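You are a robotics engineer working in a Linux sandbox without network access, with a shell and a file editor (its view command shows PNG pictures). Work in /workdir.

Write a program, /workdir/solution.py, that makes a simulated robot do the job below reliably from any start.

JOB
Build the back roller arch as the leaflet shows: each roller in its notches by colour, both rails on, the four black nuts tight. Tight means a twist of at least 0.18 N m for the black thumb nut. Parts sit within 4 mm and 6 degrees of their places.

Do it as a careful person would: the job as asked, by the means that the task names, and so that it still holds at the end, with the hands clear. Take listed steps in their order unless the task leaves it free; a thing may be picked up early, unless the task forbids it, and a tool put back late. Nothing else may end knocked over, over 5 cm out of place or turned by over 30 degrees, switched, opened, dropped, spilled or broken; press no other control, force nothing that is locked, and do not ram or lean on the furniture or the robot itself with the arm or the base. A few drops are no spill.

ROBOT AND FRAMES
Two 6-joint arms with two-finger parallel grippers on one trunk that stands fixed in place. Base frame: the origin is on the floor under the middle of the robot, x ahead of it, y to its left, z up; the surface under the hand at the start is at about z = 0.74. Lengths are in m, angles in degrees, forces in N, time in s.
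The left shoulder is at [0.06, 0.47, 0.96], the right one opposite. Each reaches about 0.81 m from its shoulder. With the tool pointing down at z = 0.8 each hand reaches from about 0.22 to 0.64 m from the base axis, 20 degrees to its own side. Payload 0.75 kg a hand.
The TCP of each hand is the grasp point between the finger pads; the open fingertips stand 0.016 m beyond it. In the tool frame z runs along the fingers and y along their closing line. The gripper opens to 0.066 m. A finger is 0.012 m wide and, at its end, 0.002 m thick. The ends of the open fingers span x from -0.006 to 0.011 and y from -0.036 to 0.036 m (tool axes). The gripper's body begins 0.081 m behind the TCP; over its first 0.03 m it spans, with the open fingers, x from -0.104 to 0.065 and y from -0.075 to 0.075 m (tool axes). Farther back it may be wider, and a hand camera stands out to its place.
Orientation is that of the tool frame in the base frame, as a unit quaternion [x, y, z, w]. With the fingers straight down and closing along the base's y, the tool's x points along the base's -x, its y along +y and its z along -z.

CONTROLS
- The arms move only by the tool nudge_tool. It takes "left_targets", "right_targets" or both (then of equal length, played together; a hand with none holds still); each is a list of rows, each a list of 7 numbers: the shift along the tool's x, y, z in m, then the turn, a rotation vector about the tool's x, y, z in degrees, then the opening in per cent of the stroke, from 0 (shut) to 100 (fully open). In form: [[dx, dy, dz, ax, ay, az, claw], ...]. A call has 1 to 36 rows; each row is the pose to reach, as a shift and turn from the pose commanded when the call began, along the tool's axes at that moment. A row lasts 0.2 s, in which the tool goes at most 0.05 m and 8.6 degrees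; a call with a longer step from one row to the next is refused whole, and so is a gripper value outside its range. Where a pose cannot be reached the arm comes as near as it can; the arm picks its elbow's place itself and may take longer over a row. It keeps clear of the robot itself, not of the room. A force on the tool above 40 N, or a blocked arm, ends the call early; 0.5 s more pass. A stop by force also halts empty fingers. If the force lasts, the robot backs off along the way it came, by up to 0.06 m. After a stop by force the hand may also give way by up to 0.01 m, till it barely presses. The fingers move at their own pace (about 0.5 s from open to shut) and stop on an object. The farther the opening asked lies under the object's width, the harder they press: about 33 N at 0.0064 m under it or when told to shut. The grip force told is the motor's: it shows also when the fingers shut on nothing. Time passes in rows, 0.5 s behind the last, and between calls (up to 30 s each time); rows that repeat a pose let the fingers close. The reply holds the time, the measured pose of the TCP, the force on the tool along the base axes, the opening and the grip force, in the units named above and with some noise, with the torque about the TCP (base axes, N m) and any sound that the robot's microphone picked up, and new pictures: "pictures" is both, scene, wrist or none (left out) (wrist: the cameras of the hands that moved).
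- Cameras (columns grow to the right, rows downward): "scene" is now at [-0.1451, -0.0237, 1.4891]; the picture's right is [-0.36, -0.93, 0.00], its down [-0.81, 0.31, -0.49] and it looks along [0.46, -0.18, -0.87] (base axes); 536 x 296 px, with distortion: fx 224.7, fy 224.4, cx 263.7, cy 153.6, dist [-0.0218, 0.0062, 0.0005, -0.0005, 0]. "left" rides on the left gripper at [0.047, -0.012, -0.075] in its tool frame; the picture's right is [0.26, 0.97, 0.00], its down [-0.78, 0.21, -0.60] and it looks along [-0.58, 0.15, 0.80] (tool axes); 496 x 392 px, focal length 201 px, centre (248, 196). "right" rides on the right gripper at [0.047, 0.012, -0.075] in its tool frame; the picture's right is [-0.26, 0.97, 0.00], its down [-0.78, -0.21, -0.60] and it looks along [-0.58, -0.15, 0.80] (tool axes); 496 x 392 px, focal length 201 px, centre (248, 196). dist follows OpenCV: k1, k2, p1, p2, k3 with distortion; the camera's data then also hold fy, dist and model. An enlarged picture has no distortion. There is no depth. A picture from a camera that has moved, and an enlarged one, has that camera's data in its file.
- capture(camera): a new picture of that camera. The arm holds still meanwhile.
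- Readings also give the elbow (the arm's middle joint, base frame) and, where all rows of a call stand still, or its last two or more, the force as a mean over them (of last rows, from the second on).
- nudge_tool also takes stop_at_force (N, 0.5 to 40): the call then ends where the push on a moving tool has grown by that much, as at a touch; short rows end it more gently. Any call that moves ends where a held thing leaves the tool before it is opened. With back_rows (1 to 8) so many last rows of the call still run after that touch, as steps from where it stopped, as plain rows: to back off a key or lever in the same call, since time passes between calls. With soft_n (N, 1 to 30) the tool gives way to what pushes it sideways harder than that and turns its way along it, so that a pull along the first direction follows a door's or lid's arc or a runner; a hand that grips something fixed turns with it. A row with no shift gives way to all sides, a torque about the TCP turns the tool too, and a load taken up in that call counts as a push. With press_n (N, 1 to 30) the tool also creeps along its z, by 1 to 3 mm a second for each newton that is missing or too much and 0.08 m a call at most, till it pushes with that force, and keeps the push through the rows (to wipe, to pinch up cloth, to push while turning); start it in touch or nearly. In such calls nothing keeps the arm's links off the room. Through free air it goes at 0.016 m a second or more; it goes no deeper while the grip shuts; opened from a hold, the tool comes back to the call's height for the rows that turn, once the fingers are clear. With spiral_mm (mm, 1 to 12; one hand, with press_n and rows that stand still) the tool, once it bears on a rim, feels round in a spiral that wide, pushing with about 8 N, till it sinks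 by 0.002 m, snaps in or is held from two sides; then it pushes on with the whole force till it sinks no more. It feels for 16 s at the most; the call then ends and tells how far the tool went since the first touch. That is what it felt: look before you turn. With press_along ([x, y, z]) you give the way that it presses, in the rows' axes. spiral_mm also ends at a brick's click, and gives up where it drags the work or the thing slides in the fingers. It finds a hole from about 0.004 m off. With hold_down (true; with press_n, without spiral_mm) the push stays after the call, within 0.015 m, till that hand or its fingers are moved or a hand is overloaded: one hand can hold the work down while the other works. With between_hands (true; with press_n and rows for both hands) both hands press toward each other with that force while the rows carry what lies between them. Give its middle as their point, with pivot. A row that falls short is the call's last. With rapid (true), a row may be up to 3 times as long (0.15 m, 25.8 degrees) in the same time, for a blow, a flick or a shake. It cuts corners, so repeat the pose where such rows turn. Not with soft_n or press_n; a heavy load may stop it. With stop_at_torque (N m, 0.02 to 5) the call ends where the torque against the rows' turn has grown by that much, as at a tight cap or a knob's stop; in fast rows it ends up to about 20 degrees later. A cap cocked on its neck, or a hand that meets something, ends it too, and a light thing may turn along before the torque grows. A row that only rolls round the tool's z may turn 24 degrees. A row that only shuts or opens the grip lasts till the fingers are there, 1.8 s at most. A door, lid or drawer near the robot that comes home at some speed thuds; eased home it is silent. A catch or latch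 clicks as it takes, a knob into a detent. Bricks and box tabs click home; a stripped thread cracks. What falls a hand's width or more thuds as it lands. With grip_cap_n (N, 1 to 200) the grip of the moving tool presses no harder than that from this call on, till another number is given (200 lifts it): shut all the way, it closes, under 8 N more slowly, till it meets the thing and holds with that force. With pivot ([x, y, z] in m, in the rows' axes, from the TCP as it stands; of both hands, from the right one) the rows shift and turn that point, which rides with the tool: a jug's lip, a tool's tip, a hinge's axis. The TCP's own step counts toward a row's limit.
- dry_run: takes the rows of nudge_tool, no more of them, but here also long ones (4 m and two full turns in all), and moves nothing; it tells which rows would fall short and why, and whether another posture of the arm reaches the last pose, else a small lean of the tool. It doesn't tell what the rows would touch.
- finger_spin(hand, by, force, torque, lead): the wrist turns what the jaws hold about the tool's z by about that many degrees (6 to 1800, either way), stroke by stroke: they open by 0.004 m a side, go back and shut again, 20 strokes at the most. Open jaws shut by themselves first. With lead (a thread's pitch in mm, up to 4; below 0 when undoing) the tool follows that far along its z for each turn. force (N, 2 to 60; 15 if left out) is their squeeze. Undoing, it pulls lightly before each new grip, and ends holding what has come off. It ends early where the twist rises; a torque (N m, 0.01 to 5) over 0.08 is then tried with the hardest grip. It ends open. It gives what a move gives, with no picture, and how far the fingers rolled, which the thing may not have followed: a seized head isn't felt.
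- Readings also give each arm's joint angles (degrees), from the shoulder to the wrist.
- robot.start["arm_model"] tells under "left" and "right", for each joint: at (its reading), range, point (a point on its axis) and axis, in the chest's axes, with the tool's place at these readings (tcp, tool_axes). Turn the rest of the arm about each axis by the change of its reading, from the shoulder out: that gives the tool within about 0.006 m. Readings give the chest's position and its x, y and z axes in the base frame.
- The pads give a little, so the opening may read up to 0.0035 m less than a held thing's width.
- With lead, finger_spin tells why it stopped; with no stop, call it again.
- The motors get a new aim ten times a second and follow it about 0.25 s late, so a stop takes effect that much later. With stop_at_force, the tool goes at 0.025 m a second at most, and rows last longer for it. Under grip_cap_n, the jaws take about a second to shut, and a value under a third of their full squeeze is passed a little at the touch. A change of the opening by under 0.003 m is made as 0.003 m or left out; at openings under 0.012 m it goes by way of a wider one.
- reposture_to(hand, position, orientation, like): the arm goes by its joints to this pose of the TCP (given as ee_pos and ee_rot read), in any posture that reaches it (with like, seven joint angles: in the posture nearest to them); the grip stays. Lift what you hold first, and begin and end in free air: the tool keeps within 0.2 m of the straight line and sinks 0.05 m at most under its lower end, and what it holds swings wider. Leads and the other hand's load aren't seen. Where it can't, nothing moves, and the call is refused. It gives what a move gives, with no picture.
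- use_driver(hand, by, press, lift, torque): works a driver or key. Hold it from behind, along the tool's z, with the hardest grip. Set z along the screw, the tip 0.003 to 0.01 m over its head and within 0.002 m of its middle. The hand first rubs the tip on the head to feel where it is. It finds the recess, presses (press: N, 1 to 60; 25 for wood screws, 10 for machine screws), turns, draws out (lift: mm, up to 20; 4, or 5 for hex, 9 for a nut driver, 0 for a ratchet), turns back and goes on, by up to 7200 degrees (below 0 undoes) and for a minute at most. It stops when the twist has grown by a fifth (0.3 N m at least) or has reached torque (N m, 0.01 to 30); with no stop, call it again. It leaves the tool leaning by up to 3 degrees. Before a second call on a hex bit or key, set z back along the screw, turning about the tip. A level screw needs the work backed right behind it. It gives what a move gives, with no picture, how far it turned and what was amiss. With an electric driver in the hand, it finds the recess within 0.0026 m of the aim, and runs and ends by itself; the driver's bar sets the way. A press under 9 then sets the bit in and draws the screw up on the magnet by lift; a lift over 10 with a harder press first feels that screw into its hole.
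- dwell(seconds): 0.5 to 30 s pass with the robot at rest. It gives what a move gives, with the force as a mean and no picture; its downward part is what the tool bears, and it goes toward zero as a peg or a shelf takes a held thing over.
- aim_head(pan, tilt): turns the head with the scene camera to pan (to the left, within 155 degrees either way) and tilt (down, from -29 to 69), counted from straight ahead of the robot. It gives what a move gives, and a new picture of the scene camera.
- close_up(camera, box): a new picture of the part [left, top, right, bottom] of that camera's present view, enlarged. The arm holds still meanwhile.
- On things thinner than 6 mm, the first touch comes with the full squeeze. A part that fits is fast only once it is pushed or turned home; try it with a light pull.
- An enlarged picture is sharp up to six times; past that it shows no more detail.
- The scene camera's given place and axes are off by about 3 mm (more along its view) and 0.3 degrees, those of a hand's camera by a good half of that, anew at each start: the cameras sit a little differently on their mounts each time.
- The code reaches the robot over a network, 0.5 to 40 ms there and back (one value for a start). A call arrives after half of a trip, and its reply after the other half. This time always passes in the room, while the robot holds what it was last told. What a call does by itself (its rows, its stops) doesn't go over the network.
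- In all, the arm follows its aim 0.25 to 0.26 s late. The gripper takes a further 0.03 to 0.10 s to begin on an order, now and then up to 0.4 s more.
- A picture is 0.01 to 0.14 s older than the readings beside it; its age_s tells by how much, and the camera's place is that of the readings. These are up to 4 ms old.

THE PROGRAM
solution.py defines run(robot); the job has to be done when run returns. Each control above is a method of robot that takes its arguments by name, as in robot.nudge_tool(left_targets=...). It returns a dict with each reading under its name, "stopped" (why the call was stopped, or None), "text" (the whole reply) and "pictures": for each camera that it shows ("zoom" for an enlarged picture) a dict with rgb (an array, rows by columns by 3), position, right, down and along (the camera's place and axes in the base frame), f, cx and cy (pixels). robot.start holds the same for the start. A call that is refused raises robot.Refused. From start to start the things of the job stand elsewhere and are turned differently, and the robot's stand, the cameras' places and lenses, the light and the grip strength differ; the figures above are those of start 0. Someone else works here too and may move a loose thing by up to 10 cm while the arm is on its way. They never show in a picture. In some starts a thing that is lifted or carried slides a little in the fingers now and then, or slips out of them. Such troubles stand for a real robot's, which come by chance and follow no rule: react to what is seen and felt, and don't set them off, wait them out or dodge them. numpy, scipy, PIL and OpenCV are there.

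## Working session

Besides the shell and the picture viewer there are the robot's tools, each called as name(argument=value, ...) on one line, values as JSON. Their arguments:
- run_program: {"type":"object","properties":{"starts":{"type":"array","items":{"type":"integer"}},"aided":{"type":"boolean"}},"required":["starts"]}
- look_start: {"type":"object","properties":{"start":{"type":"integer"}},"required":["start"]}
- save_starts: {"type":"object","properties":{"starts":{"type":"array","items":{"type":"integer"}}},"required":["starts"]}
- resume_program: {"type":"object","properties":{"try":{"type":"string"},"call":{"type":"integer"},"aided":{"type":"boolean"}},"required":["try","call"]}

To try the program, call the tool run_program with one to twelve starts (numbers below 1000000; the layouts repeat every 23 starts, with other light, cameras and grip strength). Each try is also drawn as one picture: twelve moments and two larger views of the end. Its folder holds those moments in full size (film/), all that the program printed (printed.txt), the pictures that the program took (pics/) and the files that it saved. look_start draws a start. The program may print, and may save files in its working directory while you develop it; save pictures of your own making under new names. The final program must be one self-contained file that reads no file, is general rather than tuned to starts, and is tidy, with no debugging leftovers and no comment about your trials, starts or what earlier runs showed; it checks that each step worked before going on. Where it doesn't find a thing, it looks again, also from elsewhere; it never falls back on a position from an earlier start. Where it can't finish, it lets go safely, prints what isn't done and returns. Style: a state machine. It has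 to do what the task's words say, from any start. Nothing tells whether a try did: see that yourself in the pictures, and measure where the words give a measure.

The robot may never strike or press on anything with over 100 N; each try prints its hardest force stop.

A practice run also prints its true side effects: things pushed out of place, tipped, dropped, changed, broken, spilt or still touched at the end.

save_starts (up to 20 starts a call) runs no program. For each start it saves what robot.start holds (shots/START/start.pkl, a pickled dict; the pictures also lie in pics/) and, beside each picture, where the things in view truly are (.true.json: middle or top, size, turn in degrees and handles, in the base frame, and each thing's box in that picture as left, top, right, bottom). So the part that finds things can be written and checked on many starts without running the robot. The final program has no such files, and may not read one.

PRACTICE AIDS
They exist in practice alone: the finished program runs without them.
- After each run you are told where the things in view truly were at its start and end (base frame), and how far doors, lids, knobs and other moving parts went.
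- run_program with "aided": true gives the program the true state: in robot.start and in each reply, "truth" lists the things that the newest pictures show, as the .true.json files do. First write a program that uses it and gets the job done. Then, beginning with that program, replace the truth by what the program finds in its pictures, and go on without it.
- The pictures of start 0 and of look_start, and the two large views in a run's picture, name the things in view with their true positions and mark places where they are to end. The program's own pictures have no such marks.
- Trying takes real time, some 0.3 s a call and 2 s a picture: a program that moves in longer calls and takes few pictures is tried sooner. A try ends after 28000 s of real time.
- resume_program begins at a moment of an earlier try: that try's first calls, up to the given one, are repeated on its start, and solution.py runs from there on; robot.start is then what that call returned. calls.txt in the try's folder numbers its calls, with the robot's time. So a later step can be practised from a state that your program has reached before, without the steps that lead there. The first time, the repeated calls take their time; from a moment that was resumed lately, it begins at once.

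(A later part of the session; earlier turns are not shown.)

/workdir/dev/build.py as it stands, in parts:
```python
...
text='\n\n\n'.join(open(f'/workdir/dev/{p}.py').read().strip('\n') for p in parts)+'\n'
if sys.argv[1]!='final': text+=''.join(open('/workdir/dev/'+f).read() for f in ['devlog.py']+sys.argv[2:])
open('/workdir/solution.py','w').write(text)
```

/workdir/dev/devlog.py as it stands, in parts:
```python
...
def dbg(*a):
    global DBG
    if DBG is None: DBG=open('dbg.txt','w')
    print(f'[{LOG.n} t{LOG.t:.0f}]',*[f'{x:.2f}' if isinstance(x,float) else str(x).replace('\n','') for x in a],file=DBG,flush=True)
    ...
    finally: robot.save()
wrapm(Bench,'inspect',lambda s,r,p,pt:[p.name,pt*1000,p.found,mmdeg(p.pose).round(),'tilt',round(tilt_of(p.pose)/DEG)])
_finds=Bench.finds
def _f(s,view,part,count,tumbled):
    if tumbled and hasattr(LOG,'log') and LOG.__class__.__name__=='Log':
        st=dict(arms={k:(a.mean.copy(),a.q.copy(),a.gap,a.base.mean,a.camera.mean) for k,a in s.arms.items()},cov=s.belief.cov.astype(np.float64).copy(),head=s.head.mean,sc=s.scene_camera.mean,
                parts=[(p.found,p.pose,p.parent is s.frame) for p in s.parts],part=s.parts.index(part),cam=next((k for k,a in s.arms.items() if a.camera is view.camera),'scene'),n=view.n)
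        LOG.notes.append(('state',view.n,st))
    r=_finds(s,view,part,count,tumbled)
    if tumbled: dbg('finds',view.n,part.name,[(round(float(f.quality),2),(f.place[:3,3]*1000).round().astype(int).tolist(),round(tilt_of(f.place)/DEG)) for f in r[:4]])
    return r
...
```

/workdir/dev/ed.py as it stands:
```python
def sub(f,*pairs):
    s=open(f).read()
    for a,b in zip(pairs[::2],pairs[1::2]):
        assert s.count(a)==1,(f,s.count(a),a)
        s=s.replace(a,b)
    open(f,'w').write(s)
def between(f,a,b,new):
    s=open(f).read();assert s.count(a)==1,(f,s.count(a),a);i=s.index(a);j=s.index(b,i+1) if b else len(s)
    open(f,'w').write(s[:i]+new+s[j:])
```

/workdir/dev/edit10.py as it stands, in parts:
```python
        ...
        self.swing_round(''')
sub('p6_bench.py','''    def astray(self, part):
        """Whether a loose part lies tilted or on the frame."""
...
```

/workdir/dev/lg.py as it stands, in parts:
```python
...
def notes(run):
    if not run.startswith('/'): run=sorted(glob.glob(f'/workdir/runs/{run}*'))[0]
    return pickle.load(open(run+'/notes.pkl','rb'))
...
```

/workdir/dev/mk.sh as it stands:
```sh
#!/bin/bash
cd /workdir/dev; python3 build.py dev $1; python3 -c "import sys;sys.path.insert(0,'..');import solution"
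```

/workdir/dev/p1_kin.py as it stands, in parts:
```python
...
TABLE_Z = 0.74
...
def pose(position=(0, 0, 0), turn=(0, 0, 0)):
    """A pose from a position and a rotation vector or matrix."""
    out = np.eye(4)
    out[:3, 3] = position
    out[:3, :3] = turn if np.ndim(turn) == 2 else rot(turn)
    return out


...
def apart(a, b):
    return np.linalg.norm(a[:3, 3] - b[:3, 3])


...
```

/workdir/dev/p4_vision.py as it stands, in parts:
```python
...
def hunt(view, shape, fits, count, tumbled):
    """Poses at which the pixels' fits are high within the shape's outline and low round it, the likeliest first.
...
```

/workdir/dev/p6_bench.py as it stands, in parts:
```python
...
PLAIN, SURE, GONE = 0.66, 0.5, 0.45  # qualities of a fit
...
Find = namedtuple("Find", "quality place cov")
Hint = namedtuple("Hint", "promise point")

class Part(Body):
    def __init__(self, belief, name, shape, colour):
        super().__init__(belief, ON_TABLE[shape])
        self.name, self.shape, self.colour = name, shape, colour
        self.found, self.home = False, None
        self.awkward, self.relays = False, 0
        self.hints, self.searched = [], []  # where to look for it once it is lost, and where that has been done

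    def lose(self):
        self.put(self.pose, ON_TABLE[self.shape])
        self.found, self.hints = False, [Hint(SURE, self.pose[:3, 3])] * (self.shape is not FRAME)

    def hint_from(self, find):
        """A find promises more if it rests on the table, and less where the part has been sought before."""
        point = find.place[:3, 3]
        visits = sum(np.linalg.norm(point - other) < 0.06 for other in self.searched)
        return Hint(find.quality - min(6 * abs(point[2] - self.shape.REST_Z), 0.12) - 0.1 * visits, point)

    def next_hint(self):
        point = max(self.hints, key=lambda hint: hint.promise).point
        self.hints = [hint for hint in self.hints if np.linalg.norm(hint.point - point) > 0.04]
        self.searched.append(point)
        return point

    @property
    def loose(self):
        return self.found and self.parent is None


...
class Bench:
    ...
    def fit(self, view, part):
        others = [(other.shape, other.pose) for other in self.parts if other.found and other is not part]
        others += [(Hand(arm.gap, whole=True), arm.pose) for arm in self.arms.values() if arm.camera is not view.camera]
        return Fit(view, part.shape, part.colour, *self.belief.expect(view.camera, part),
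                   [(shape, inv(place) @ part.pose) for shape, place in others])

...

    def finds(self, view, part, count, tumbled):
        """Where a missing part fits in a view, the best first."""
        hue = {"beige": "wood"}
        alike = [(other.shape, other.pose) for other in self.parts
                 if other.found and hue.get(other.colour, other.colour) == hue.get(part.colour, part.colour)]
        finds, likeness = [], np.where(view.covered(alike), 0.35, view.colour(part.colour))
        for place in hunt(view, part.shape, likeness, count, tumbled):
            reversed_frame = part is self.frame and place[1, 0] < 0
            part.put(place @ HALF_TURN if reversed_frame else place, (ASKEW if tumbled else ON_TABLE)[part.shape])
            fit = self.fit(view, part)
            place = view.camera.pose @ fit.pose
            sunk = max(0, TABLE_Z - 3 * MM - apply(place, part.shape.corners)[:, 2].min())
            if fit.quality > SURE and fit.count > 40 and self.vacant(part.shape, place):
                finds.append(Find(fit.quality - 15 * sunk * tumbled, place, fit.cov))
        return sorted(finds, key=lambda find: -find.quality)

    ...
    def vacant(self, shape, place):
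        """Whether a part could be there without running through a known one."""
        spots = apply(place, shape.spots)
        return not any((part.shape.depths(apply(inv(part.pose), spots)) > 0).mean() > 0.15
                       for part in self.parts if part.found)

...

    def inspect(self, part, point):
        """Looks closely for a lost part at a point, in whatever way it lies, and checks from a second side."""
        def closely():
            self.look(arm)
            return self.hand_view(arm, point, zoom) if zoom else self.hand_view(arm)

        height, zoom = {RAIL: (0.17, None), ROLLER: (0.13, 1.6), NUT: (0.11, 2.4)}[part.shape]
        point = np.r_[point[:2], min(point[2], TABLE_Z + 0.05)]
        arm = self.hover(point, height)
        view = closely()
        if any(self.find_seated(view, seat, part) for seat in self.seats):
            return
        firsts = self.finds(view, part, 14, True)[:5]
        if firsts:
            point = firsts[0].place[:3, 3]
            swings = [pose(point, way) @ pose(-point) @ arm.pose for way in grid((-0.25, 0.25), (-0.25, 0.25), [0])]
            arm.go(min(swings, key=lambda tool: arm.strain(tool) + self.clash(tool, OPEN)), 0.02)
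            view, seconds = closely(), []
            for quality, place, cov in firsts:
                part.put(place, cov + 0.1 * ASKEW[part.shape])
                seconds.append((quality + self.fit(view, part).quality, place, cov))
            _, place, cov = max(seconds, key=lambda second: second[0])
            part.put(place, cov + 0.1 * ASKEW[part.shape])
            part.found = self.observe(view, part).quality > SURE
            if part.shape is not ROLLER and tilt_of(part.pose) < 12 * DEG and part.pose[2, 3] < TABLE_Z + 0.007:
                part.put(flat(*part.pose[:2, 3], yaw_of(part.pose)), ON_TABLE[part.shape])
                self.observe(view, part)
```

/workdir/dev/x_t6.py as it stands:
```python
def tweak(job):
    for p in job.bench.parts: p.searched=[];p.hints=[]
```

View /workdir/v/a.png

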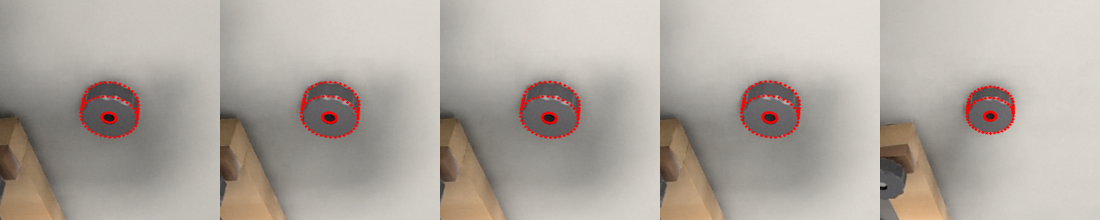

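```bash
cd /workdir/dev; python3 - <<'EOF'
from ed import *
f='p6_bench.py'
sub(f,'Hint = namedtuple("Hint", "promise point")','Hint = namedtuple("Hint", "promise place")')
sub(f,'[Hint(SURE, self.pose[:3, 3])]','[Hint(SURE, self.pose)]')
between(f,'    def hint_from(self, find):','    @property\n    def loose','''    def hint_from(self, find):
        """A find promises more if it rests on the table, and less where the part has been sought before."""
        visits = sum(apart(find.place, other) < 0.06 for other in self.searched)
        return Hint(find.quality - min(6 * abs(find.place[2, 3] - self.shape.REST_Z), 0.12) - 0.1 * visits, find.place)

    def next_hint(self):
        place = max(self.hints, key=lambda hint: hint.promise).place
        self.hints = [hint for hint in self.hints if apart(hint.place, place) > 0.04]
        self.searched.append(place)
        return place

''')
sub(f,'''    def finds(self, view, part, count, tumbled):''','''    def finds(self, view, part, count, tumbled, *guesses):''')
sub(f,'''for place in hunt(view, part.shape, likeness, count, tumbled):''','''for place in (*guesses, *hunt(view, part.shape, likeness, count, tumbled)):''')
sub(f,'''    def inspect(self, part, point):
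        """Looks closely for a lost part at a point, in whatever way it lies, and checks from a second side."""''','''    def inspect(self, part, guess):
        """Looks closely for a lost part round a pose, in whatever way it lies, and checks from a second side."""''')
sub(f,'''        point = np.r_[point[:2], min(point[2], TABLE_Z + 0.05)]
''','''        point = np.r_[guess[:2, 3], min(guess[2, 3], TABLE_Z + 0.05)]
''')
sub(f,'''self.finds(view, part, 14, True)[:5]''','''self.finds(view, part, 14, True, guess)[:5]''')
f='devlog.py'
sub(f,'[p.name,pt*1000,p.found','[p.name,pt[:3,3]*1000,p.found')
sub(f,'def _f(s,view,part,count,tumbled):','def _f(s,view,part,count,tumbled,*g):')
sub(f,'r=_finds(s,view,part,count,tumbled)','r=_finds(s,view,part,count,tumbled,*g)')
EOF
cat ed.py; grep -n "def apart" -A4 p1_kin.py; sed -n 20,50p p6_bench.py; cat > vt8.py <<'EOF'
from vt4 import *
import sys,glob,os
for run in sorted(glob.glob('/workdir/runs/04[01]*')+glob.glob('/workdir/runs/03[58]*')):
    N=notes(run)
    lines=[l for l in open(run+'/dbg.txt') if 'Bench.inspect' in l]
    for l in lines:
        n=int(l[1:].split()[0]);name=l.split('Bench.inspect ')[1].split(' [')[0]
        x=[x for x in N if x[0]=='fit' and x[1]==n and x[2]==name]
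        if x and len(x[0])>10: sys.stdout.write(f"{os.path.basename(run)} {n} {name} q {x[0][3]:.2f} tint {x[0][10]:.2f} count {x[0][4]} {' '.join(l.split(']',2)[2].split())}\n")
EOF
./mk.sh; python3 vt8.py
```

```text
def sub(f,*pairs):
    s=open(f).read()
    for a,b in zip(pairs[::2],pairs[1::2]):
        assert s.count(a)==1,(f,s.count(a),a)
        s=s.replace(a,b)
    open(f,'w').write(s)
def between(f,a,b,new):
    s=open(f).read();assert s.count(a)==1,(f,s.count(a),a);i=s.index(a);j=s.index(b,i+1) if b else len(s)
    open(f,'w').write(s[:i]+new+s[j:])
125:def apart(a, b):
126-    return np.linalg.norm(a[:3, 3] - b[:3, 3])
127-
128-
129-# ---------------------------------------------------------------- kinematics
        super().__init__(belief, ON_TABLE[shape])
        self.name, self.shape, self.colour = name, shape, colour
        self.found, self.home = False, None
        self.awkward, self.relays = False, 0
        self.hints, self.searched = [], []  # where to look for it once it is lost, and where that has been done

    def lose(self):
        self.put(self.pose, ON_TABLE[self.shape])
        self.found, self.hints = False, [Hint(SURE, self.pose)] * (self.shape is not FRAME)

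    def hint_from(self, find):
        """A find promises more if it rests on the table, and less where the part has been sought before."""
        visits = sum(apart(find.place, other) < 0.06 for other in self.searched)
        return Hint(find.quality - min(6 * abs(find.place[2, 3] - self.shape.REST_Z), 0.12) - 0.1 * visits, find.place)

    def next_hint(self):
        place = max(self.hints, key=lambda hint: hint.promise).place
        self.hints = [hint for hint in self.hints if apart(hint.place, place) > 0.04]
        self.searched.append(place)
        return place

    @property
    def loose(self):
        return self.found and self.parent is None


class Seat:
    """A place in the frame for one part. The frame's x points to the robot's left and its y toward the robot."""

    def __init__(self, name, shape, colour, place, cost=0.0):
        self.name, self.shape, self.colour, self.place, self.cost = name, shape, colour, place, cost
035_start1302 341 nut q 0.77 tint 0.96 count 87 True [448. 233. 740. 0. -0. 166.] tilt 0
035_start1504 139 teal roller q 0.88 tint 0.99 count 103 True [430. -20. 771. 0. 1. 93.] tilt 1
035_start2009 65 black roller q 0.84 tint 0.69 count 100 True [ 363. -180. 771. -1. 1. -89.] tilt 1
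035_start2110 359 nut q 0.71 tint 0.98 count 87 True [ 521. -254. 740. -0. 0. 111.] tilt 0
038_start123457 146 teal roller q 0.90 tint 0.96 count 102 True [ 407. 86. 773. -2. 3. -128.] tilt 3
038_start31417 636 nut q 0.78 tint 0.96 count 86 True [ 608. -413. 740. 0. -0. -21.] tilt 0
038_start480017 830 nut q 0.76 tint 0.93 count 87 True [ 701. -223. 740. 0. -0. -96.] tilt 0
038_start555551 775 nut q 0.72 tint 0.89 count 87 True [ 656. -404. 740. 0. 0. -164.] tilt 0
038_start77003 415 rail q 0.71 tint 0.93 count 212 True [376. -35. 753. 57. 73. 87.] tilt 81
038_start90210 150 beige roller q 0.75 tint 0.92 count 99 True [ 379. -187. 773. 1. -0. -57.] tilt 1
040_start203921 239 rail q 0.87 tint 0.92 count 238 True [519. 201. 740. 0. -0. 0.] tilt 0
040_start213780 486 nut q 0.60 tint 0.93 count 134 True [ 490. -161. 767. 3. 103. 143.] tilt 72
040_start213780 499 nut q 0.65 tint 0.93 count 145 True [ 476. -144. 774. 108. -4. -2.] tilt 108
040_start213780 514 nut q 0.78 tint 0.93 count 151 True [ 469. -143. 768. 111. -5. -2.] tilt 111
040_start213780 529 nut q 0.81 tint 0.93 count 143 True [ 474. -144. 768. 112. -10. 1.] tilt 112
040_start213780 544 nut q 0.61 tint 0.93 count 131 True [ 463. -161. 765. -3. 101. 137.] tilt 72
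040_start213780 566 nut q 0.70 tint 0.93 count 149 True [ 464. -148. 777. 112. 16. -16.] tilt 113
040_start213780 580 nut q 0.34 tint 0.70 count 136 False [ 489. -150. 774. 114. -3. -3.] tilt 115
040_start213780 587 nut q 0.82 tint 0.90 count 86 True [447. 269. 740. 0. 0. 15.] tilt 0
040_start279057 331 rail q 0.96 tint 0.96 count 231 True [ 437. -336. 740. -0. 0. 1.] tilt 0
040_start591619 268 rail q 0.87 tint 0.87 count 241 True [539. 218. 740. 0. 0. -1.] tilt 0
040_start936018 484 nut q 0.67 tint 0.87 count 87 True [ 480. -343. 740. 0. -0. -39.] tilt 0
041_start213780 16 nut q 0.54 tint 0.17 count 133 True [ 431. 246. 792. -17. -160. -78.] tilt 128
041_start213780 30 nut q 0.58 tint 0.89 count 56 True [ 512. -52. 753. 22. -113. -117.] tilt 88
041_start213780 43 nut q 0.57 tint 0.18 count 107 True [ 458. 221. 765. -41. -148. -74.] tilt 128
041_start213780 58 nut q 0.59 tint 0.93 count 136 True [ 489. -165. 763. 3. 101. 145.] tilt 70
041_start213780 71 nut q 0.59 tint 0.19 count 101 True [466. 218. 763. 12. 162. 78.] tilt 129
041_start213780 84 nut q 0.57 tint 0.93 count 136 True [ 485. -165. 764. 0. 99. 143.] tilt 70
041_start213780 97 nut q 0.79 tint 0.93 count 148 True [ 480. -149. 771. 113. 3. -7.] tilt 113
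041_start213780 112 nut q 0.81 tint 0.17 count 69 True [528. 186. 740. 43. -6. 6.] tilt 44
041_start213780 125 nut q 0.85 tint 0.90 count 87 True [447. 268. 740. 0. 0. 25.] tilt 0
```

```bash
cd /workdir/dev; python3 - <<'EOF'
from ed import *
f='p6_bench.py'
sub(f,'''            if fit.quality > SURE and fit.count > 40 and self.vacant(part.shape, place):''','''            if fit.quality > SURE and fit.count > 40 and fit.tint > 0.4 * tumbled and self.vacant(part.shape, place):''')
EOF
awk 'length>120' p*.py; python3 res.py 040_start213780 471 x_t6.py; python3 lg.py 041_start213780 "[94,97,55,58]" 4 0.6
```

```text
    if part.shape is NUT: sys.stdout.write(f"{[(round(x.quality,2),x.count,round(float(x.tint),2),((view.camera.pose@x.pose)[:2,3]*1000).round().tolist()) for x in r]}\n")
s=io.StringIO();pstats.Stats(p,stream=s).sort_stats('tottime').print_stats(8);sys.stdout.write(r+'\n'+'\n'.join(l[:130] for l in s.getvalue().split('\n')[6:16])+'\n')
job states [8, 24, 40, 54, 79, 111, 132, 153, 174, 201, 214, 229, 278, 335, 471, 486, 499, 514, 529, 544, 566, 587, 722, 887, 1051] -> resume at call 471
```

resume_program(try="040_start213780", call=471)

```text
start 213780: the program ran to its end; ended at 2012 s after 419 calls; force stops 0; side effects: none; picture: runs/042_start213780/film.png
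truly, at the start (base frame, m): roller frame middle [0.585, 0.036, 0.771], turned 82.0 degrees; beige roller middle [0.396, 0.066, 0.768], turned -98.0 degrees; teal roller middle [0.373, -0.1, 0.768], turned -98.0 degrees; black roller middle [0.411, 0.177, 0.768], turned -98.0 degrees; black roller middle [0.381, -0.045, 0.768], turned -98.0 degrees; teal roller middle [0.403, 0.121, 0.768], turned -98.0 degrees; beige roller middle [0.388, 0.01, 0.768], turned -98.0 degrees; curved keeper rail middle [0.505, 0.25, 0.765], turned 0.0 degrees; curved keeper rail middle [0.516, -0.189, 0.765], turned -2.0 degrees; black thumb nut middle [0.436, 0.313, 0.747], turned -108.0 degrees; black thumb nut middle [0.518, 0.306, 0.747], turned -49.0 degrees; black thumb nut middle [0.45, -0.267, 0.747], turned -18.0 degrees; black thumb nut middle [0.514, -0.275, 0.747], turned 156.0 degrees; ribbed roller rest middle [0.392, 0.038, 0.745], turned -98.0 degrees; blue plug middle [0.335, -0.368, 0.747], turned -90.0 degrees; yellow plug middle [0.37, -0.368, 0.747], turned -90.0 degrees
truly, at the end (base frame, m): roller frame middle [0.474, 0.046, 0.771], turned 84.0 degrees; beige roller middle [0.486, 0.165, 0.767], turned -96.0 degrees; teal roller middle [0.467, -0.025, 0.785], turned -96.0 degrees; black roller middle [0.476, 0.07, 0.793], turned -96.0 degrees; black roller middle [0.471, 0.022, 0.793], turned -96.0 degrees; teal roller middle [0.479, 0.118, 0.784], turned -96.0 degrees; beige roller middle [0.462, -0.073, 0.767], turned -96.0 degrees; curved keeper rail middle [0.529, 0.04, 0.785], turned -96.0 degrees; curved keeper rail middle [0.417, 0.052, 0.785], turned 84.0 degrees; black thumb nut middle [0.435, 0.216, 0.776], turned -78.0 degrees; black thumb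 nut middle [0.547, 0.204, 0.776], turned 179.0 degrees; black thumb nut middle [0.401, -0.112, 0.776], turned 40.0 degrees; black thumb nut middle [0.512, -0.124, 0.776], turned -172.0 degrees; blue plug middle [0.335, -0.368, 0.747], turned -90.0 degrees; yellow plug middle [0.37, -0.368, 0.747], turned -90.0 degrees; green plug middle [0.405, -0.368, 0.747], turned -90.0 degrees
[5] Trouble: the nut is not where it was
[419] The arch is built.
[419] t 2011.6 cpu 37
```

```bash
cd /workdir/dev; ./mk.sh; mkdir -p old/v42; cp p[1-8]*.py old/v42/; OMP_NUM_THREADS=1 timeout 560 python3 mock.py "range(0,23,3)" 2>&1 | tail -14 | cut -c1-200; grep -c BLOB ../solution.py; cat mk.sh build.py
```

```text
0 Dl485/97 OK 16s
3 Dl519/96 Dr504/91 OK 17s
6 Dl516/95 Dr506/91 OK 17s
9 lbroR6g3(17,17) ltroL5g3(17,44) Dr556/88 Dl540/94 OK 16s
12 Dl503/103 OK 16s
15 Dl517/96 Dr505/92 OK 16s
18 Dl515/88 Dr503/84 OK 15s
21 Dl489/100 fraR4g0(6,6) OK 15s
0
#!/bin/bash
cd /workdir/dev; python3 build.py dev $1; python3 -c "import sys;sys.path.insert(0,'..');import solution"
"""build.py final | dev [extra]"""
import sys,glob
parts=['p1_kin','p2_shapes','p3_belief','p4_vision','p5_arm','p6_bench','p7_skills','p7b_relay','p8_job']
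text='\n\n\n'.join(open(f'/workdir/dev/{p}.py').read().strip('\n') for p in parts)+'\n'
if sys.argv[1]!='final': text+=''.join(open('/workdir/dev/'+f).read() for f in ['devlog.py']+sys.argv[2:])
open('/workdir/solution.py','w').write(text)
```

run_program(starts=[320313,329385,254604,255531,440664,477379,304382,817390,947772,313268,278434,301367])

```text
start 320313: the program ran to its end; ended at 2186 s after 1024 calls; force stops 0; side effects: none; picture: runs/043_start320313/film.png
truly, at the start (base frame, m): roller frame middle [0.578, -0.033, 0.771], turned -86.0 degrees; beige roller middle [0.392, 0.004, 0.768], turned -89.0 degrees; teal roller middle [0.396, -0.164, 0.768], turned -89.0 degrees; black roller middle [0.39, 0.116, 0.768], turned -89.0 degrees; black roller middle [0.394, -0.108, 0.768], turned -89.0 degrees; teal roller middle [0.391, 0.06, 0.768], turned -89.0 degrees; beige roller middle [0.393, -0.052, 0.768], turned -89.0 degrees; curved keeper rail middle [0.513, 0.198, 0.765], turned 1.0 degrees; curved keeper rail middle [0.512, -0.261, 0.765], turned 1.0 degrees; black thumb nut middle [0.47, 0.261, 0.747], turned 178.0 degrees; black thumb nut middle [0.568, 0.267, 0.747], turned 98.0 degrees; black thumb nut middle [0.383, -0.314, 0.747], turned 38.0 degrees; black thumb nut middle [0.593, -0.347, 0.747], turned 80.0 degrees; ribbed roller rest middle [0.393, -0.024, 0.745], turned -89.0 degrees; blue plug middle [0.335, -0.418, 0.747], turned -90.0 degrees; yellow plug middle [0.37, -0.418, 0.747], turned -90.0 degrees
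truly, at the end (base frame, m): roller frame middle [0.486, -0.022, 0.771], turned -88.0 degrees; beige roller middle [0.481, 0.098, 0.767], turned -88.0 degrees; teal roller middle [0.491, -0.094, 0.784], turned -88.0 degrees; black roller middle [0.485, 0.002, 0.793], turned -88.0 degrees; black roller middle [0.488, -0.046, 0.793], turned -88.0 degrees; teal roller middle [0.483, 0.05, 0.785], turned -88.0 degrees; beige roller middle [0.493, -0.142, 0.767], turned -88.0 degrees; curved keeper rail middle [0.543, -0.02, 0.785], turned -88.0 degrees; curved keeper rail middle [0.431, -0.024, 0.785], turned 92.0 degrees; black thumb nut middle [0.424, 0.141, 0.776], turned 66.0 degrees; black thumb nut middle [0.536, 0.145, 0.776], turned -16.0 degrees; black thumb nut middle [0.437, -0.189, 0.776], turned 83.0 degrees; black thumb nut middle [0.549, -0.185, 0.776], turned 127.0 degrees; blue plug middle [0.335, -0.418, 0.747], turned -90.0 degrees; yellow plug middle [0.37, -0.418, 0.747], turned -90.0 degrees; green plug middle [0.405, -0.418, 0.747], turned -90.0 degrees
[1024] The arch is built.
[1024] t 2185.6 cpu 99

start 329385: the program ran to its end; ended at 2233 s after 1005 calls; force stops 0; side effects: none; picture: runs/043_start329385/film.png
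truly, at the start (base frame, m): roller frame middle [0.609, -0.108, 0.771], turned -95.0 degrees; beige roller middle [0.411, -0.101, 0.768], turned -86.0 degrees; teal roller middle [0.422, -0.269, 0.768], turned -86.0 degrees; black roller middle [0.404, 0.011, 0.768], turned -86.0 degrees; black roller middle [0.418, -0.213, 0.768], turned -86.0 degrees; teal roller middle [0.407, -0.045, 0.768], turned -86.0 degrees; beige roller middle [0.415, -0.157, 0.768], turned -86.0 degrees; curved keeper rail middle [0.555, 0.1, 0.765], turned 0.0 degrees; curved keeper rail middle [0.535, -0.328, 0.765], turned 0.0 degrees; black thumb nut middle [0.401, 0.152, 0.747], turned 58.0 degrees; black thumb nut middle [0.683, 0.145, 0.747], turned 172.0 degrees; black thumb nut middle [0.432, -0.376, 0.747], turned 68.0 degrees; black thumb nut middle [0.49, -0.427, 0.747], turned -152.0 degrees; ribbed roller rest middle [0.413, -0.129, 0.745], turned -86.0 degrees; blue plug middle [0.385, -0.518, 0.747], turned -90.0 degrees
truly, at the end (base frame, m): roller frame middle [0.516, -0.11, 0.771], turned -82.0 degrees; beige roller middle [0.499, 0.008, 0.767], turned -82.0 degrees; teal roller middle [0.526, -0.182, 0.784], turned -82.0 degrees; black roller middle [0.514, -0.086, 0.793], turned -82.0 degrees; black roller middle [0.521, -0.134, 0.793], turned -82.0 degrees; teal roller middle [0.506, -0.039, 0.784], turned -82.0 degrees; beige roller middle [0.534, -0.229, 0.767], turned -82.0 degrees; curved keeper rail middle [0.46, -0.118, 0.785], turned -82.0 degrees; curved keeper rail middle [0.572, -0.102, 0.785], turned 98.0 degrees; black thumb nut middle [0.438, 0.045, 0.776], turned -99.0 degrees; black thumb nut middle [0.549, 0.061, 0.776], turned -170.0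 degrees; black thumb nut middle [0.483, -0.281, 0.776], turned 11.0 degrees; black thumb nut middle [0.594, -0.266, 0.776], turned -139.0 degrees; blue plug middle [0.385, -0.518, 0.747], turned -90.0 degrees; yellow plug middle [0.42, -0.518, 0.747], turned -90.0 degrees; green plug middle [0.455, -0.518, 0.747], turned -90.0 degrees
[1005] The arch is built.
[1005] t 2231.4 cpu 88

start 254604: the program ran to its end; ended at 2217 s after 1008 calls; force stops 0; side effects: none; picture: runs/043_start254604/film.png
truly, at the start (base frame, m): roller frame middle [0.609, 0.082, 0.771], turned -86.0 degrees; beige roller middle [0.438, 0.125, 0.768], turned -93.0 degrees; teal roller middle [0.43, -0.043, 0.768], turned -93.0 degrees; black roller middle [0.443, 0.237, 0.768], turned -93.0 degrees; black roller middle [0.432, 0.013, 0.768], turned -93.0 degrees; teal roller middle [0.44, 0.181, 0.768], turned -93.0 degrees; beige roller middle [0.435, 0.069, 0.768], turned -93.0 degrees; curved keeper rail middle [0.556, 0.319, 0.765], turned -1.0 degrees; curved keeper rail middle [0.607, -0.148, 0.765], turned -4.0 degrees; black thumb nut middle [0.606, 0.37, 0.747], turned 24.0 degrees; black thumb nut middle [0.679, 0.362, 0.747], turned -88.0 degrees; black thumb nut middle [0.447, -0.206, 0.747], turned 62.0 degrees; black thumb nut middle [0.725, -0.234, 0.747], turned -85.0 degrees; ribbed roller rest middle [0.436, 0.097, 0.745], turned -93.0 degrees; blue plug middle [0.385, -0.318, 0.747], turned -90.0 degrees; yellow plug middle [0.42, -0.318, 0.747], turned -90.0 degrees
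truly, at the end (base frame, m): roller frame middle [0.518, 0.073, 0.771], turned -89.0 degrees; beige roller middle [0.516, 0.193, 0.767], turned -89.0 degrees; teal roller middle [0.518, 0.001, 0.785], turned -89.0 degrees; black roller middle [0.518, 0.097, 0.793], turned -89.0 degrees; black roller middle [0.52, 0.049, 0.793], turned -89.0 degrees; teal roller middle [0.519, 0.145, 0.784], turned -89.0 degrees; beige roller middle [0.522, -0.047, 0.767], turned -89.0 degrees; curved keeper rail middle [0.575, 0.074, 0.785], turned -89.0 degrees; curved keeper rail middle [0.462, 0.073, 0.785], turned 91.0 degrees; black thumb nut middle [0.46, 0.237, 0.776], turned 51.0 degrees; black thumb nut middle [0.572, 0.239, 0.776], turned -69.0 degrees; black thumb nut middle [0.464, -0.092, 0.776], turned 104.0 degrees; black thumb nut middle [0.576, -0.091, 0.776], turned -47.0 degrees; blue plug middle [0.385, -0.318, 0.747], turned -90.0 degrees; yellow plug middle [0.42, -0.318, 0.747], turned -90.0 degrees; green plug middle [0.455, -0.318, 0.747], turned -90.0 degrees
[1008] The arch is built.
[1008] t 2215.8 cpu 95

start 255531: the program ran to its end; ended at 1984 s after 916 calls; force stops 0; side effects: none; picture: runs/043_start255531/film.png
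truly, at the start (base frame, m): roller frame middle [0.574, -0.106, 0.771], turned -89.0 degrees; beige roller middle [0.364, -0.069, 0.768], turned -90.0 degrees; teal roller middle [0.365, -0.237, 0.768], turned -90.0 degrees; black roller middle [0.363, 0.043, 0.768], turned -90.0 degrees; black roller middle [0.364, -0.181, 0.768], turned -90.0 degrees; teal roller middle [0.363, -0.013, 0.768], turned -90.0 degrees; beige roller middle [0.364, -0.125, 0.768], turned -90.0 degrees; curved keeper rail middle [0.513, 0.114, 0.765], turned 3.0 degrees; curved keeper rail middle [0.494, -0.358, 0.765], turned -13.0 degrees; black thumb nut middle [0.484, 0.171, 0.747], turned 135.0 degrees; black thumb nut middle [0.628, 0.167, 0.747], turned 179.0 degrees; black thumb nut middle [0.433, -0.444, 0.747], turned 111.0 degrees; black thumb nut middle [0.63, -0.45, 0.747], turned 137.0 degrees; ribbed roller rest middle [0.364, -0.097, 0.745], turned -90.0 degrees; orange plug middle [0.44, -0.518, 0.747], turned -90.0 degrees; green plug middle [0.405, -0.518, 0.747], turned -90.0 degrees
truly, at the end (base frame, m): roller frame middle [0.478, -0.09, 0.771], turned -82.0 degrees; beige roller middle [0.461, 0.029, 0.767], turned -82.0 degrees; teal roller middle [0.489, -0.161, 0.784], turned -82.0 degrees; black roller middle [0.476, -0.066, 0.793], turned -82.0 degrees; black roller middle [0.481, -0.113, 0.793], turned -82.0 degrees; teal roller middle [0.468, -0.019, 0.785], turned -82.0 degrees; beige roller middle [0.495, -0.208, 0.767], turned -82.0 degrees; curved keeper rail middle [0.422, -0.097, 0.785], turned -82.0 degrees; curved keeper rail middle [0.534, -0.082, 0.785], turned 98.0 degrees; black thumb nut middle [0.4, 0.066, 0.776], turned 158.0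 degrees; black thumb nut middle [0.511, 0.081, 0.776], turned -169.0 degrees; black thumb nut middle [0.445, -0.261, 0.776], turned 52.0 degrees; black thumb nut middle [0.556, -0.246, 0.776], turned -169.0 degrees; blue plug middle [0.335, -0.518, 0.747], turned -90.0 degrees; yellow plug middle [0.37, -0.518, 0.747], turned -90.0 degrees; green plug middle [0.405, -0.518, 0.747], turned -90.0 degrees
[916] The arch is built.
[916] t 1983.2 cpu 87

start 440664: the program ran to its end; ended at 1242 s after 738 calls; force stops 0; side effects: none; picture: runs/043_start440664/film.png
truly, at the start (base frame, m): roller frame middle [0.58, -0.074, 0.771], turned -97.0 degrees; beige roller middle [0.391, -0.037, 0.768], turned -91.0 degrees; teal roller middle [0.388, -0.205, 0.768], turned -91.0 degrees; black roller middle [0.394, 0.075, 0.768], turned -91.0 degrees; black roller middle [0.389, -0.149, 0.768], turned -91.0 degrees; teal roller middle [0.393, 0.019, 0.768], turned -91.0 degrees; beige roller middle [0.39, -0.093, 0.768], turned -91.0 degrees; curved keeper rail middle [0.523, 0.147, 0.765], turned 1.0 degrees; curved keeper rail middle [0.494, -0.301, 0.765], turned 2.0 degrees; black thumb nut middle [0.443, 0.206, 0.747], turned -162.0 degrees; black thumb nut middle [0.662, 0.205, 0.747], turned -149.0 degrees; black thumb nut middle [0.473, -0.362, 0.747], turned 100.0 degrees; black thumb nut middle [0.743, -0.296, 0.747], turned -178.0 degrees; ribbed roller rest middle [0.391, -0.065, 0.745], turned -91.0 degrees; blue plug middle [0.335, -0.468, 0.747], turned -90.0 degrees; yellow plug middle [0.37, -0.468, 0.747], turned -90.0 degrees
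truly, at the end (base frame, m): roller frame middle [0.448, -0.238, 0.771], turned -104.0 degrees; beige roller middle [0.476, -0.12, 0.767], turned -104.0 degrees; teal roller middle [0.432, -0.307, 0.785], turned -104.0 degrees; black roller middle [0.456, -0.214, 0.793], turned -104.0 degrees; black roller middle [0.443, -0.262, 0.793], turned -105.0 degrees; teal roller middle [0.464, -0.167, 0.785], turned -104.0 degrees; beige roller middle [0.42, -0.355, 0.767], turned -104.0 degrees; curved keeper rail middle [0.523, 0.147, 0.765], turned 1.0 degrees; curved keeper rail middle [0.465, -0.313, 0.789], turned 16.0 degrees; black thumb nut middle [0.443, 0.206, 0.747], turned -162.0 degrees; black thumb nut middle [0.42, -0.449, 0.747], turned 137.0 degrees; black thumb nut middle [0.743, -0.296, 0.747], turned -178.0 degrees; blue plug middle [0.335, -0.468, 0.747], turned -90.0 degrees; yellow plug middle [0.37, -0.468, 0.747], turned -90.0 degrees; green plug middle [0.403, -0.47, 0.747], turned -39.0 degrees; orange plug middle [0.44, -0.47, 0.747], turned -87.0 degrees
[446] Trouble: the rail does not go over the studs
[501] Trouble: the rail is not where it was
[516] Trouble: the rail is not where it was
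[535] Trouble: the rail is not between the fingers
[563] Trouble: no way to reach the next place
[584] Trouble: the rail is not where it was
[609] Trouble: no way to reach the next place
[642] Trouble: no way to reach the next place
[663] Trouble: the rail is not where it was
[687] Trouble: no way to reach the next place
[716] Trouble: no way to reach the next place
[737] Trouble: the rail is not where it was
[738] Not done: far rail, near rail, far left nut, far right nut, near left nut, near right nut
[738] t 1242.3 cpu 167

start 477379: the program ran to its end; ended at 2087 s after 931 calls; force stops 0; side effects: none; picture: runs/043_start477379/film.png
truly, at the start (base frame, m): roller frame middle [0.589, -0.019, 0.771], turned 98.0 degrees; beige roller middle [0.388, 0.015, 0.768], turned -95.0 degrees; teal roller middle [0.373, -0.153, 0.768], turned -95.0 degrees; black roller middle [0.398, 0.126, 0.768], turned -95.0 degrees; black roller middle [0.378, -0.097, 0.768], turned -95.0 degrees; teal roller middle [0.393, 0.07, 0.768], turned -95.0 degrees; beige roller middle [0.383, -0.041, 0.768], turned -95.0 degrees; curved keeper rail middle [0.488, 0.196, 0.765], turned 0.0 degrees; curved keeper rail middle [0.505, -0.24, 0.765], turned 0.0 degrees; black thumb nut middle [0.351, 0.241, 0.747], turned 62.0 degrees; black thumb nut middle [0.711, 0.199, 0.747], turned -49.0 degrees; black thumb nut middle [0.515, -0.289, 0.747], turned -179.0 degrees; black thumb nut middle [0.563, -0.306, 0.747], turned -115.0 degrees; ribbed roller rest middle [0.385, -0.013, 0.745], turned -95.0 degrees; blue plug middle [0.335, -0.418, 0.747], turned -90.0 degrees; yellow plug middle [0.37, -0.418, 0.747], turned -90.0 degrees
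truly, at the end (base frame, m): roller frame middle [0.471, -0.003, 0.771], turned 88.0 degrees; beige roller middle [0.476, 0.116, 0.767], turned -92.0 degrees; teal roller middle [0.47, -0.076, 0.785], turned -92.0 degrees; black roller middle [0.473, 0.02, 0.793], turned -92.0 degrees; black roller middle [0.472, -0.028, 0.793], turned -92.0 degrees; teal roller middle [0.473, 0.068, 0.784], turned -92.0 degrees; beige roller middle [0.468, -0.124, 0.767], turned -92.0 degrees; curved keeper rail middle [0.527, -0.005, 0.785], turned -92.0 degrees; curved keeper rail middle [0.414, -0.001, 0.785], turned 88.0 degrees; black thumb nut middle [0.42, 0.163, 0.776], turned -21.0 degrees; black thumb nut middle [0.532, 0.16, 0.776], turned -84.0 degrees; black thumb nut middle [0.41, -0.166, 0.776], turned -124.0 degrees; black thumb nut middle [0.522, -0.17, 0.776], turned -69.0 degrees; blue plug middle [0.335, -0.418, 0.747], turned -90.0 degrees; yellow plug middle [0.37, -0.418, 0.747], turned -90.0 degrees; green plug middle [0.405, -0.418, 0.747], turned -90.0 degrees
[762] Trouble: no way to reach the next place
[931] The arch is built.
[931] t 2086.1 cpu 95

start 304382: the program ran to its end; ended at 2756 s after 1568 calls; force stops 0; side effects: none; picture: runs/043_start304382/film.png
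truly, at the start (base frame, m): roller frame middle [0.52, -0.115, 0.771], turned -90.0 degrees; beige roller middle [0.367, -0.099, 0.768], turned -91.0 degrees; teal roller middle [0.364, -0.267, 0.768], turned -91.0 degrees; black roller middle [0.369, 0.013, 0.768], turned -91.0 degrees; black roller middle [0.365, -0.211, 0.768], turned -91.0 degrees; teal roller middle [0.368, -0.043, 0.768], turned -91.0 degrees; beige roller middle [0.366, -0.155, 0.768], turned -91.0 degrees; curved keeper rail middle [0.519, 0.103, 0.765], turned 0.0 degrees; curved keeper rail middle [0.52, -0.376, 0.765], turned 0.0 degrees; black thumb nut middle [0.35, 0.156, 0.747], turned 55.0 degrees; black thumb nut middle [0.471, 0.152, 0.747], turned -51.0 degrees; black thumb nut middle [0.334, -0.442, 0.747], turned -178.0 degrees; black thumb nut middle [0.44, -0.33, 0.747], turned 2.0 degrees; ribbed roller rest middle [0.366, -0.127, 0.745], turned -91.0 degrees; green plug middle [0.405, -0.518, 0.747], turned -90.0 degrees; yellow plug middle [0.37, -0.518, 0.747], turned -90.0 degrees
truly, at the end (base frame, m): roller frame middle [0.466, -0.107, 0.771], turned -86.0 degrees; beige roller middle [0.459, 0.012, 0.767], turned -86.0 degrees; teal roller middle [0.473, -0.179, 0.784], turned -86.0 degrees; black roller middle [0.464, -0.084, 0.793], turned -86.0 degrees; black roller middle [0.467, -0.131, 0.793], turned -86.0 degrees; teal roller middle [0.462, -0.036, 0.785], turned -86.0 degrees; beige roller middle [0.476, -0.227, 0.767], turned -86.0 degrees; curved keeper rail middle [0.522, -0.103, 0.785], turned -86.0 degrees; curved keeper rail middle [0.411, -0.111, 0.785], turned 94.0 degrees; black thumb nut middle [0.399, 0.053, 0.776], turned -33.0 degrees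; black thumb nut middle [0.51, 0.061, 0.776], turned -29.0 degrees; black thumb nut middle [0.422, -0.276, 0.776], turned -114.0 degrees; black thumb nut middle [0.533, -0.268, 0.776], turned 39.0 degrees; blue plug middle [0.335, -0.518, 0.747], turned -90.0 degrees; yellow plug middle [0.37, -0.518, 0.747], turned -90.0 degrees; green plug middle [0.405, -0.518, 0.747], turned -90.0 degrees
[38] Trouble: stopped in row 11 (right hand): the held thing left the tool; the commanded pose is now the measured one
[130] Trouble: stopped in row 9 (left hand): the held thing left the tool; the commanded pose is now the measured one
[408] Trouble: the rail does not go over the studs
[603] Trouble: the rail does not go over the studs
[818] Trouble: the rail does not go over the studs
[1568] The arch is built.
[1568] t 2755.5 cpu 211

start 817390: the program ran to its end; ended at 1972 s after 891 calls; force stops 0; side effects: none; picture: runs/043_start817390/film.png
truly, at the start (base frame, m): roller frame middle [0.586, -0.023, 0.771], turned -88.0 degrees; beige roller middle [0.383, 0.019, 0.768], turned -95.0 degrees; teal roller middle [0.368, -0.148, 0.768], turned -95.0 degrees; black roller middle [0.392, 0.131, 0.768], turned -95.0 degrees; black roller middle [0.373, -0.092, 0.768], turned -95.0 degrees; teal roller middle [0.387, 0.075, 0.768], turned -95.0 degrees; beige roller middle [0.378, -0.037, 0.768], turned -95.0 degrees; curved keeper rail middle [0.487, 0.209, 0.765], turned -4.0 degrees; curved keeper rail middle [0.505, -0.24, 0.765], turned 0.0 degrees; black thumb nut middle [0.384, 0.269, 0.747], turned -142.0 degrees; black thumb nut middle [0.599, 0.275, 0.747], turned 90.0 degrees; black thumb nut middle [0.439, -0.283, 0.747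], turned -4.0 degrees; black thumb nut middle [0.553, -0.28, 0.747], turned 21.0 degrees; ribbed roller rest middle [0.38, -0.009, 0.745], turned -95.0 degrees; blue plug middle [0.335, -0.418, 0.747], turned -90.0 degrees
truly, at the end (base frame, m): roller frame middle [0.469, -0.009, 0.771], turned -86.0 degrees; beige roller middle [0.46, 0.11, 0.767], turned -86.0 degrees; teal roller middle [0.474, -0.081, 0.784], turned -87.0 degrees; black roller middle [0.468, 0.015, 0.793], turned -87.0 degrees; black roller middle [0.471, -0.033, 0.793], turned -87.0 degrees; teal roller middle [0.462, 0.063, 0.785], turned -86.0 degrees; beige roller middle [0.477, -0.129, 0.767], turned -86.0 degrees; curved keeper rail middle [0.524, -0.005, 0.785], turned -86.0 degrees; curved keeper rail middle [0.413, -0.012, 0.785], turned 94.0 degrees; black thumb nut middle [0.402, 0.152, 0.776], turned -109.0 degrees; black thumb nut middle [0.514, 0.16, 0.776], turned -10.0 degrees; black thumb nut middle [0.423, -0.177, 0.776], turned 53.0 degrees; black thumb nut middle [0.535, -0.17, 0.776], turned 76.0 degrees; blue plug middle [0.335, -0.418, 0.747], turned -90.0 degrees; yellow plug middle [0.37, -0.418, 0.747], turned -90.0 degrees; green plug middle [0.405, -0.418, 0.747], turned -90.0 degrees
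[891] The arch is built.
[891] t 1970.8 cpu 88

start 947772: the program ran to its end; ended at 2152 s after 1003 calls; force stops 0; side effects: none; picture: runs/043_start947772/film.png
truly, at the start (base frame, m): roller frame middle [0.559, -0.125, 0.771], turned -95.0 degrees; beige roller middle [0.358, -0.102, 0.768], turned -88.0 degrees; teal roller middle [0.363, -0.27, 0.768], turned -88.0 degrees; black roller middle [0.354, 0.01, 0.768], turned -88.0 degrees; black roller middle [0.361, -0.214, 0.768], turned -88.0 degrees; teal roller middle [0.356, -0.046, 0.768], turned -88.0 degrees; beige roller middle [0.359, -0.158, 0.768], turned -88.0 degrees; curved keeper rail middle [0.484, 0.104, 0.765], turned -1.0 degrees; curved keeper rail middle [0.498, -0.343, 0.765], turned -1.0 degrees; black thumb nut middle [0.463, 0.149, 0.747], turned -151.0 degrees; black thumb nut middle [0.682, 0.149, 0.747], turned 41.0 degrees; black thumb nut middle [0.379, -0.411, 0.747], turned 95.0 degrees; black thumb nut middle [0.582, -0.42, 0.747], turned 62.0 degrees; ribbed roller rest middle [0.358, -0.13, 0.745], turned -88.0 degrees; green plug middle [0.405, -0.518, 0.747], turned -90.0 degrees; orange plug middle [0.44, -0.518, 0.747], turned -90.0 degrees
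truly, at the end (base frame, m): roller frame middle [0.456, -0.106, 0.771], turned -85.0 degrees; beige roller middle [0.447, 0.013, 0.767], turned -85.0 degrees; teal roller middle [0.462, -0.178, 0.784], turned -85.0 degrees; black roller middle [0.455, -0.082, 0.793], turned -85.0 degrees; black roller middle [0.457, -0.13, 0.793], turned -85.0 degrees; teal roller middle [0.448, -0.035, 0.785], turned -85.0 degrees; beige roller middle [0.469, -0.226, 0.767], turned -85.0 degrees; curved keeper rail middle [0.4, -0.111, 0.785], turned -85.0 degrees; curved keeper rail middle [0.512, -0.101, 0.785], turned 95.0 degrees; black thumb nut middle [0.386, 0.053, 0.776], turned -124.0 degrees; black thumb nut middle [0.497, 0.063, 0.776], turned 48.0 degrees; black thumb nut middle [0.415, -0.276, 0.776], turned 25.0 degrees; black thumb nut middle [0.526, -0.266, 0.776], turned 121.0 degrees; blue plug middle [0.335, -0.518, 0.747], turned -90.0 degrees; yellow plug middle [0.37, -0.518, 0.747], turned -90.0 degrees; green plug middle [0.405, -0.518, 0.747], turned -90.0 degrees
[343] Trouble: the nut is not where it was
[756] Trouble: no way to reach the next place
[1003] The arch is built.
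[1003] t 2151.2 cpu 106

start 313268: the program ran to its end; ended at 2021 s after 910 calls; force stops 0; side effects: none; picture: runs/043_start313268/film.png
truly, at the start (base frame, m): roller frame middle [0.563, -0.124, 0.771], turned -82.0 degrees; beige roller middle [0.357, -0.072, 0.768], turned -89.0 degrees; teal roller middle [0.36, -0.24, 0.768], turned -89.0 degrees; black roller middle [0.356, 0.04, 0.768], turned -89.0 degrees; black roller middle [0.359, -0.184, 0.768], turned -89.0 degrees; teal roller middle [0.357, -0.016, 0.768], turned -89.0 degrees; beige roller middle [0.358, -0.128, 0.768], turned -89.0 degrees; curved keeper rail middle [0.51, 0.102, 0.765], turned 0.0 degrees; curved keeper rail middle [0.488, -0.334, 0.765], turned 0.0 degrees; black thumb nut middle [0.409, 0.166, 0.747], turned -96.0 degrees; black thumb nut middle [0.47, 0.142, 0.747], turned 3.0 degrees; black thumb nut middle [0.495, -0.423, 0.747], turned 83.0 degrees; black thumb nut middle [0.653, -0.412, 0.747], turned 175.0 degrees; ribbed roller rest middle [0.358, -0.1, 0.745], turned -89.0 degrees; green plug middle [0.405, -0.518, 0.747], turned -90.0 degrees; orange plug middle [0.44, -0.518, 0.747], turned -90.0 degrees
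truly, at the end (base frame, m): roller frame middle [0.458, -0.109, 0.771], turned -84.0 degrees; beige roller middle [0.447, 0.009, 0.767], turned -84.0 degrees; teal roller middle [0.468, -0.181, 0.784], turned -84.0 degrees; black roller middle [0.456, -0.086, 0.793], turned -84.0 degrees; black roller middle [0.462, -0.134, 0.793], turned -84.0 degrees; teal roller middle [0.45, -0.038, 0.785], turned -84.0 degrees; beige roller middle [0.472, -0.229, 0.767], turned -84.0 degrees; curved keeper rail middle [0.402, -0.116, 0.785], turned -84.0 degrees; curved keeper rail middle [0.514, -0.103, 0.785], turned 96.0 degrees; black thumb nut middle [0.384, 0.049, 0.776], turned -68.0 degrees; black thumb nut middle [0.496, 0.061, 0.776], turned 31.0 degrees; black thumb nut middle [0.42, -0.28, 0.776], turned 16.0 degrees; black thumb nut middle [0.532, -0.267, 0.776], turned -133.0 degrees; blue plug middle [0.335, -0.518, 0.747], turned -90.0 degrees; yellow plug middle [0.37, -0.518, 0.747], turned -90.0 degrees; green plug middle [0.405, -0.518, 0.747], turned -90.0 degrees
[910] The arch is built.
[910] t 2019.5 cpu 91

start 278434: the program ran to its end; ended at 2389 s after 1144 calls; force stops 0; side effects: none; picture: runs/043_start278434/film.png
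truly, at the start (base frame, m): roller frame middle [0.568, -0.026, 0.771], turned -90.0 degrees; beige roller middle [0.419, 0.028, 0.768], turned -92.0 degrees; teal roller middle [0.412, -0.14, 0.768], turned -92.0 degrees; black roller middle [0.423, 0.14, 0.768], turned -92.0 degrees; black roller middle [0.414, -0.084, 0.768], turned -92.0 degrees; teal roller middle [0.421, 0.084, 0.768], turned -92.0 degrees; beige roller middle [0.416, -0.028, 0.768], turned -92.0 degrees; curved keeper rail middle [0.582, 0.209, 0.765], turned 2.0 degrees; curved keeper rail middle [0.555, -0.24, 0.765], turned 0.0 degrees; black thumb nut middle [0.496, 0.261, 0.747], turned 157.0 degrees; black thumb nut middle [0.673, 0.133, 0.747], turned 119.0 degrees; black thumb nut middle [0.421, -0.303, 0.747], turned -104.0 degrees; black thumb nut middle [0.692, -0.323, 0.747], turned -143.0 degrees; ribbed roller rest middle [0.417, 0.0, 0.745], turned -92.0 degrees; blue plug middle [0.385, -0.418, 0.747], turned -90.0 degrees; yellow plug middle [0.42, -0.418, 0.747], turned -90.0 degrees
truly, at the end (base frame, m): roller frame middle [0.494, -0.015, 0.771], turned -94.0 degrees; beige roller middle [0.501, 0.104, 0.767], turned -94.0 degrees; teal roller middle [0.492, -0.088, 0.785], turned -93.0 degrees; black roller middle [0.496, 0.008, 0.793], turned -94.0 degrees; black roller middle [0.492, -0.039, 0.793], turned -94.0 degrees; teal roller middle [0.5, 0.056, 0.785], turned -93.0 degrees; beige roller middle [0.489, -0.135, 0.767], turned -93.0 degrees; curved keeper rail middle [0.439, -0.012, 0.785], turned -94.0 degrees; curved keeper rail middle [0.55, -0.019, 0.785], turned 86.0 degrees; black thumb nut middle [0.448, 0.153, 0.776], turned 176.0 degrees;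 black thumb nut middle [0.56, 0.146, 0.776], turned 138.0 degrees; black thumb nut middle [0.428, -0.176, 0.776], turned -80.0 degrees; black thumb nut middle [0.54, -0.183, 0.776], turned -106.0 degrees; blue plug middle [0.385, -0.418, 0.747], turned -90.0 degrees; yellow plug middle [0.42, -0.418, 0.747], turned -90.0 degrees; green plug middle [0.455, -0.418, 0.747], turned -90.0 degrees
[926] Trouble: no way to reach the next place
[1144] The arch is built.
[1144] t 2387.7 cpu 96

start 301367: the program ran to its end; ended at 2137 s after 969 calls; force stops 0; side effects: none; picture: runs/043_start301367/film.png
truly, at the start (base frame, m): roller frame middle [0.543, -0.124, 0.771], turned 86.0 degrees; beige roller middle [0.366, -0.074, 0.768], turned -86.0 degrees; teal roller middle [0.379, -0.242, 0.768], turned -86.0 degrees; black roller middle [0.358, 0.037, 0.768], turned -86.0 degrees; black roller middle [0.375, -0.186, 0.768], turned -86.0 degrees; teal roller middle [0.362, -0.019, 0.768], turned -86.0 degrees; beige roller middle [0.371, -0.13, 0.768], turned -86.0 degrees; curved keeper rail middle [0.455, 0.1, 0.765], turned 0.0 degrees; curved keeper rail middle [0.433, -0.336, 0.765], turned 1.0 degrees; black thumb nut middle [0.316, 0.151, 0.747], turned -8.0 degrees; black thumb nut middle [0.622, 0.148, 0.747], turned 29.0 degrees; black thumb nut middle [0.402, -0.379, 0.747], turned 83.0 degrees; black thumb nut middle [0.507, -0.441, 0.747], turned -118.0 degrees; ribbed roller rest middle [0.368, -0.102, 0.745], turned -86.0 degrees; orange plug middle [0.39, -0.518, 0.747], turned -90.0 degrees; green plug middle [0.355, -0.518, 0.747], turned -90.0 degrees
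truly, at the end (base frame, m): roller frame middle [0.471, -0.113, 0.771], turned 98.0 degrees; beige roller middle [0.457, 0.006, 0.767], turned -82.0 degrees; teal roller middle [0.481, -0.184, 0.784], turned -82.0 degrees; black roller middle [0.466, -0.09, 0.793], turned -82.0 degrees; black roller middle [0.474, -0.137, 0.793], turned -83.0 degrees; teal roller middle [0.459, -0.042, 0.785], turned -82.0 degrees; beige roller middle [0.489, -0.231, 0.767], turned -82.0 degrees; curved keeper rail middle [0.415, -0.12, 0.785], turned -82.0 degrees; curved keeper rail middle [0.526, -0.105, 0.785], turned 98.0 degrees; black thumb nut middle [0.393, 0.043, 0.776], turned -108.0 degrees; black thumb nut middle [0.504, 0.058, 0.776], turned 40.0 degrees; black thumb nut middle [0.437, -0.284, 0.776], turned 11.0 degrees; black thumb nut middle [0.548, -0.269, 0.776], turned -138.0 degrees; blue plug middle [0.285, -0.518, 0.747], turned -90.0 degrees; yellow plug middle [0.32, -0.518, 0.747], turned -90.0 degrees; green plug middle [0.355, -0.518, 0.747], turned -90.0 degrees
[969] The arch is built.
[969] t 2135.9 cpu 91
```

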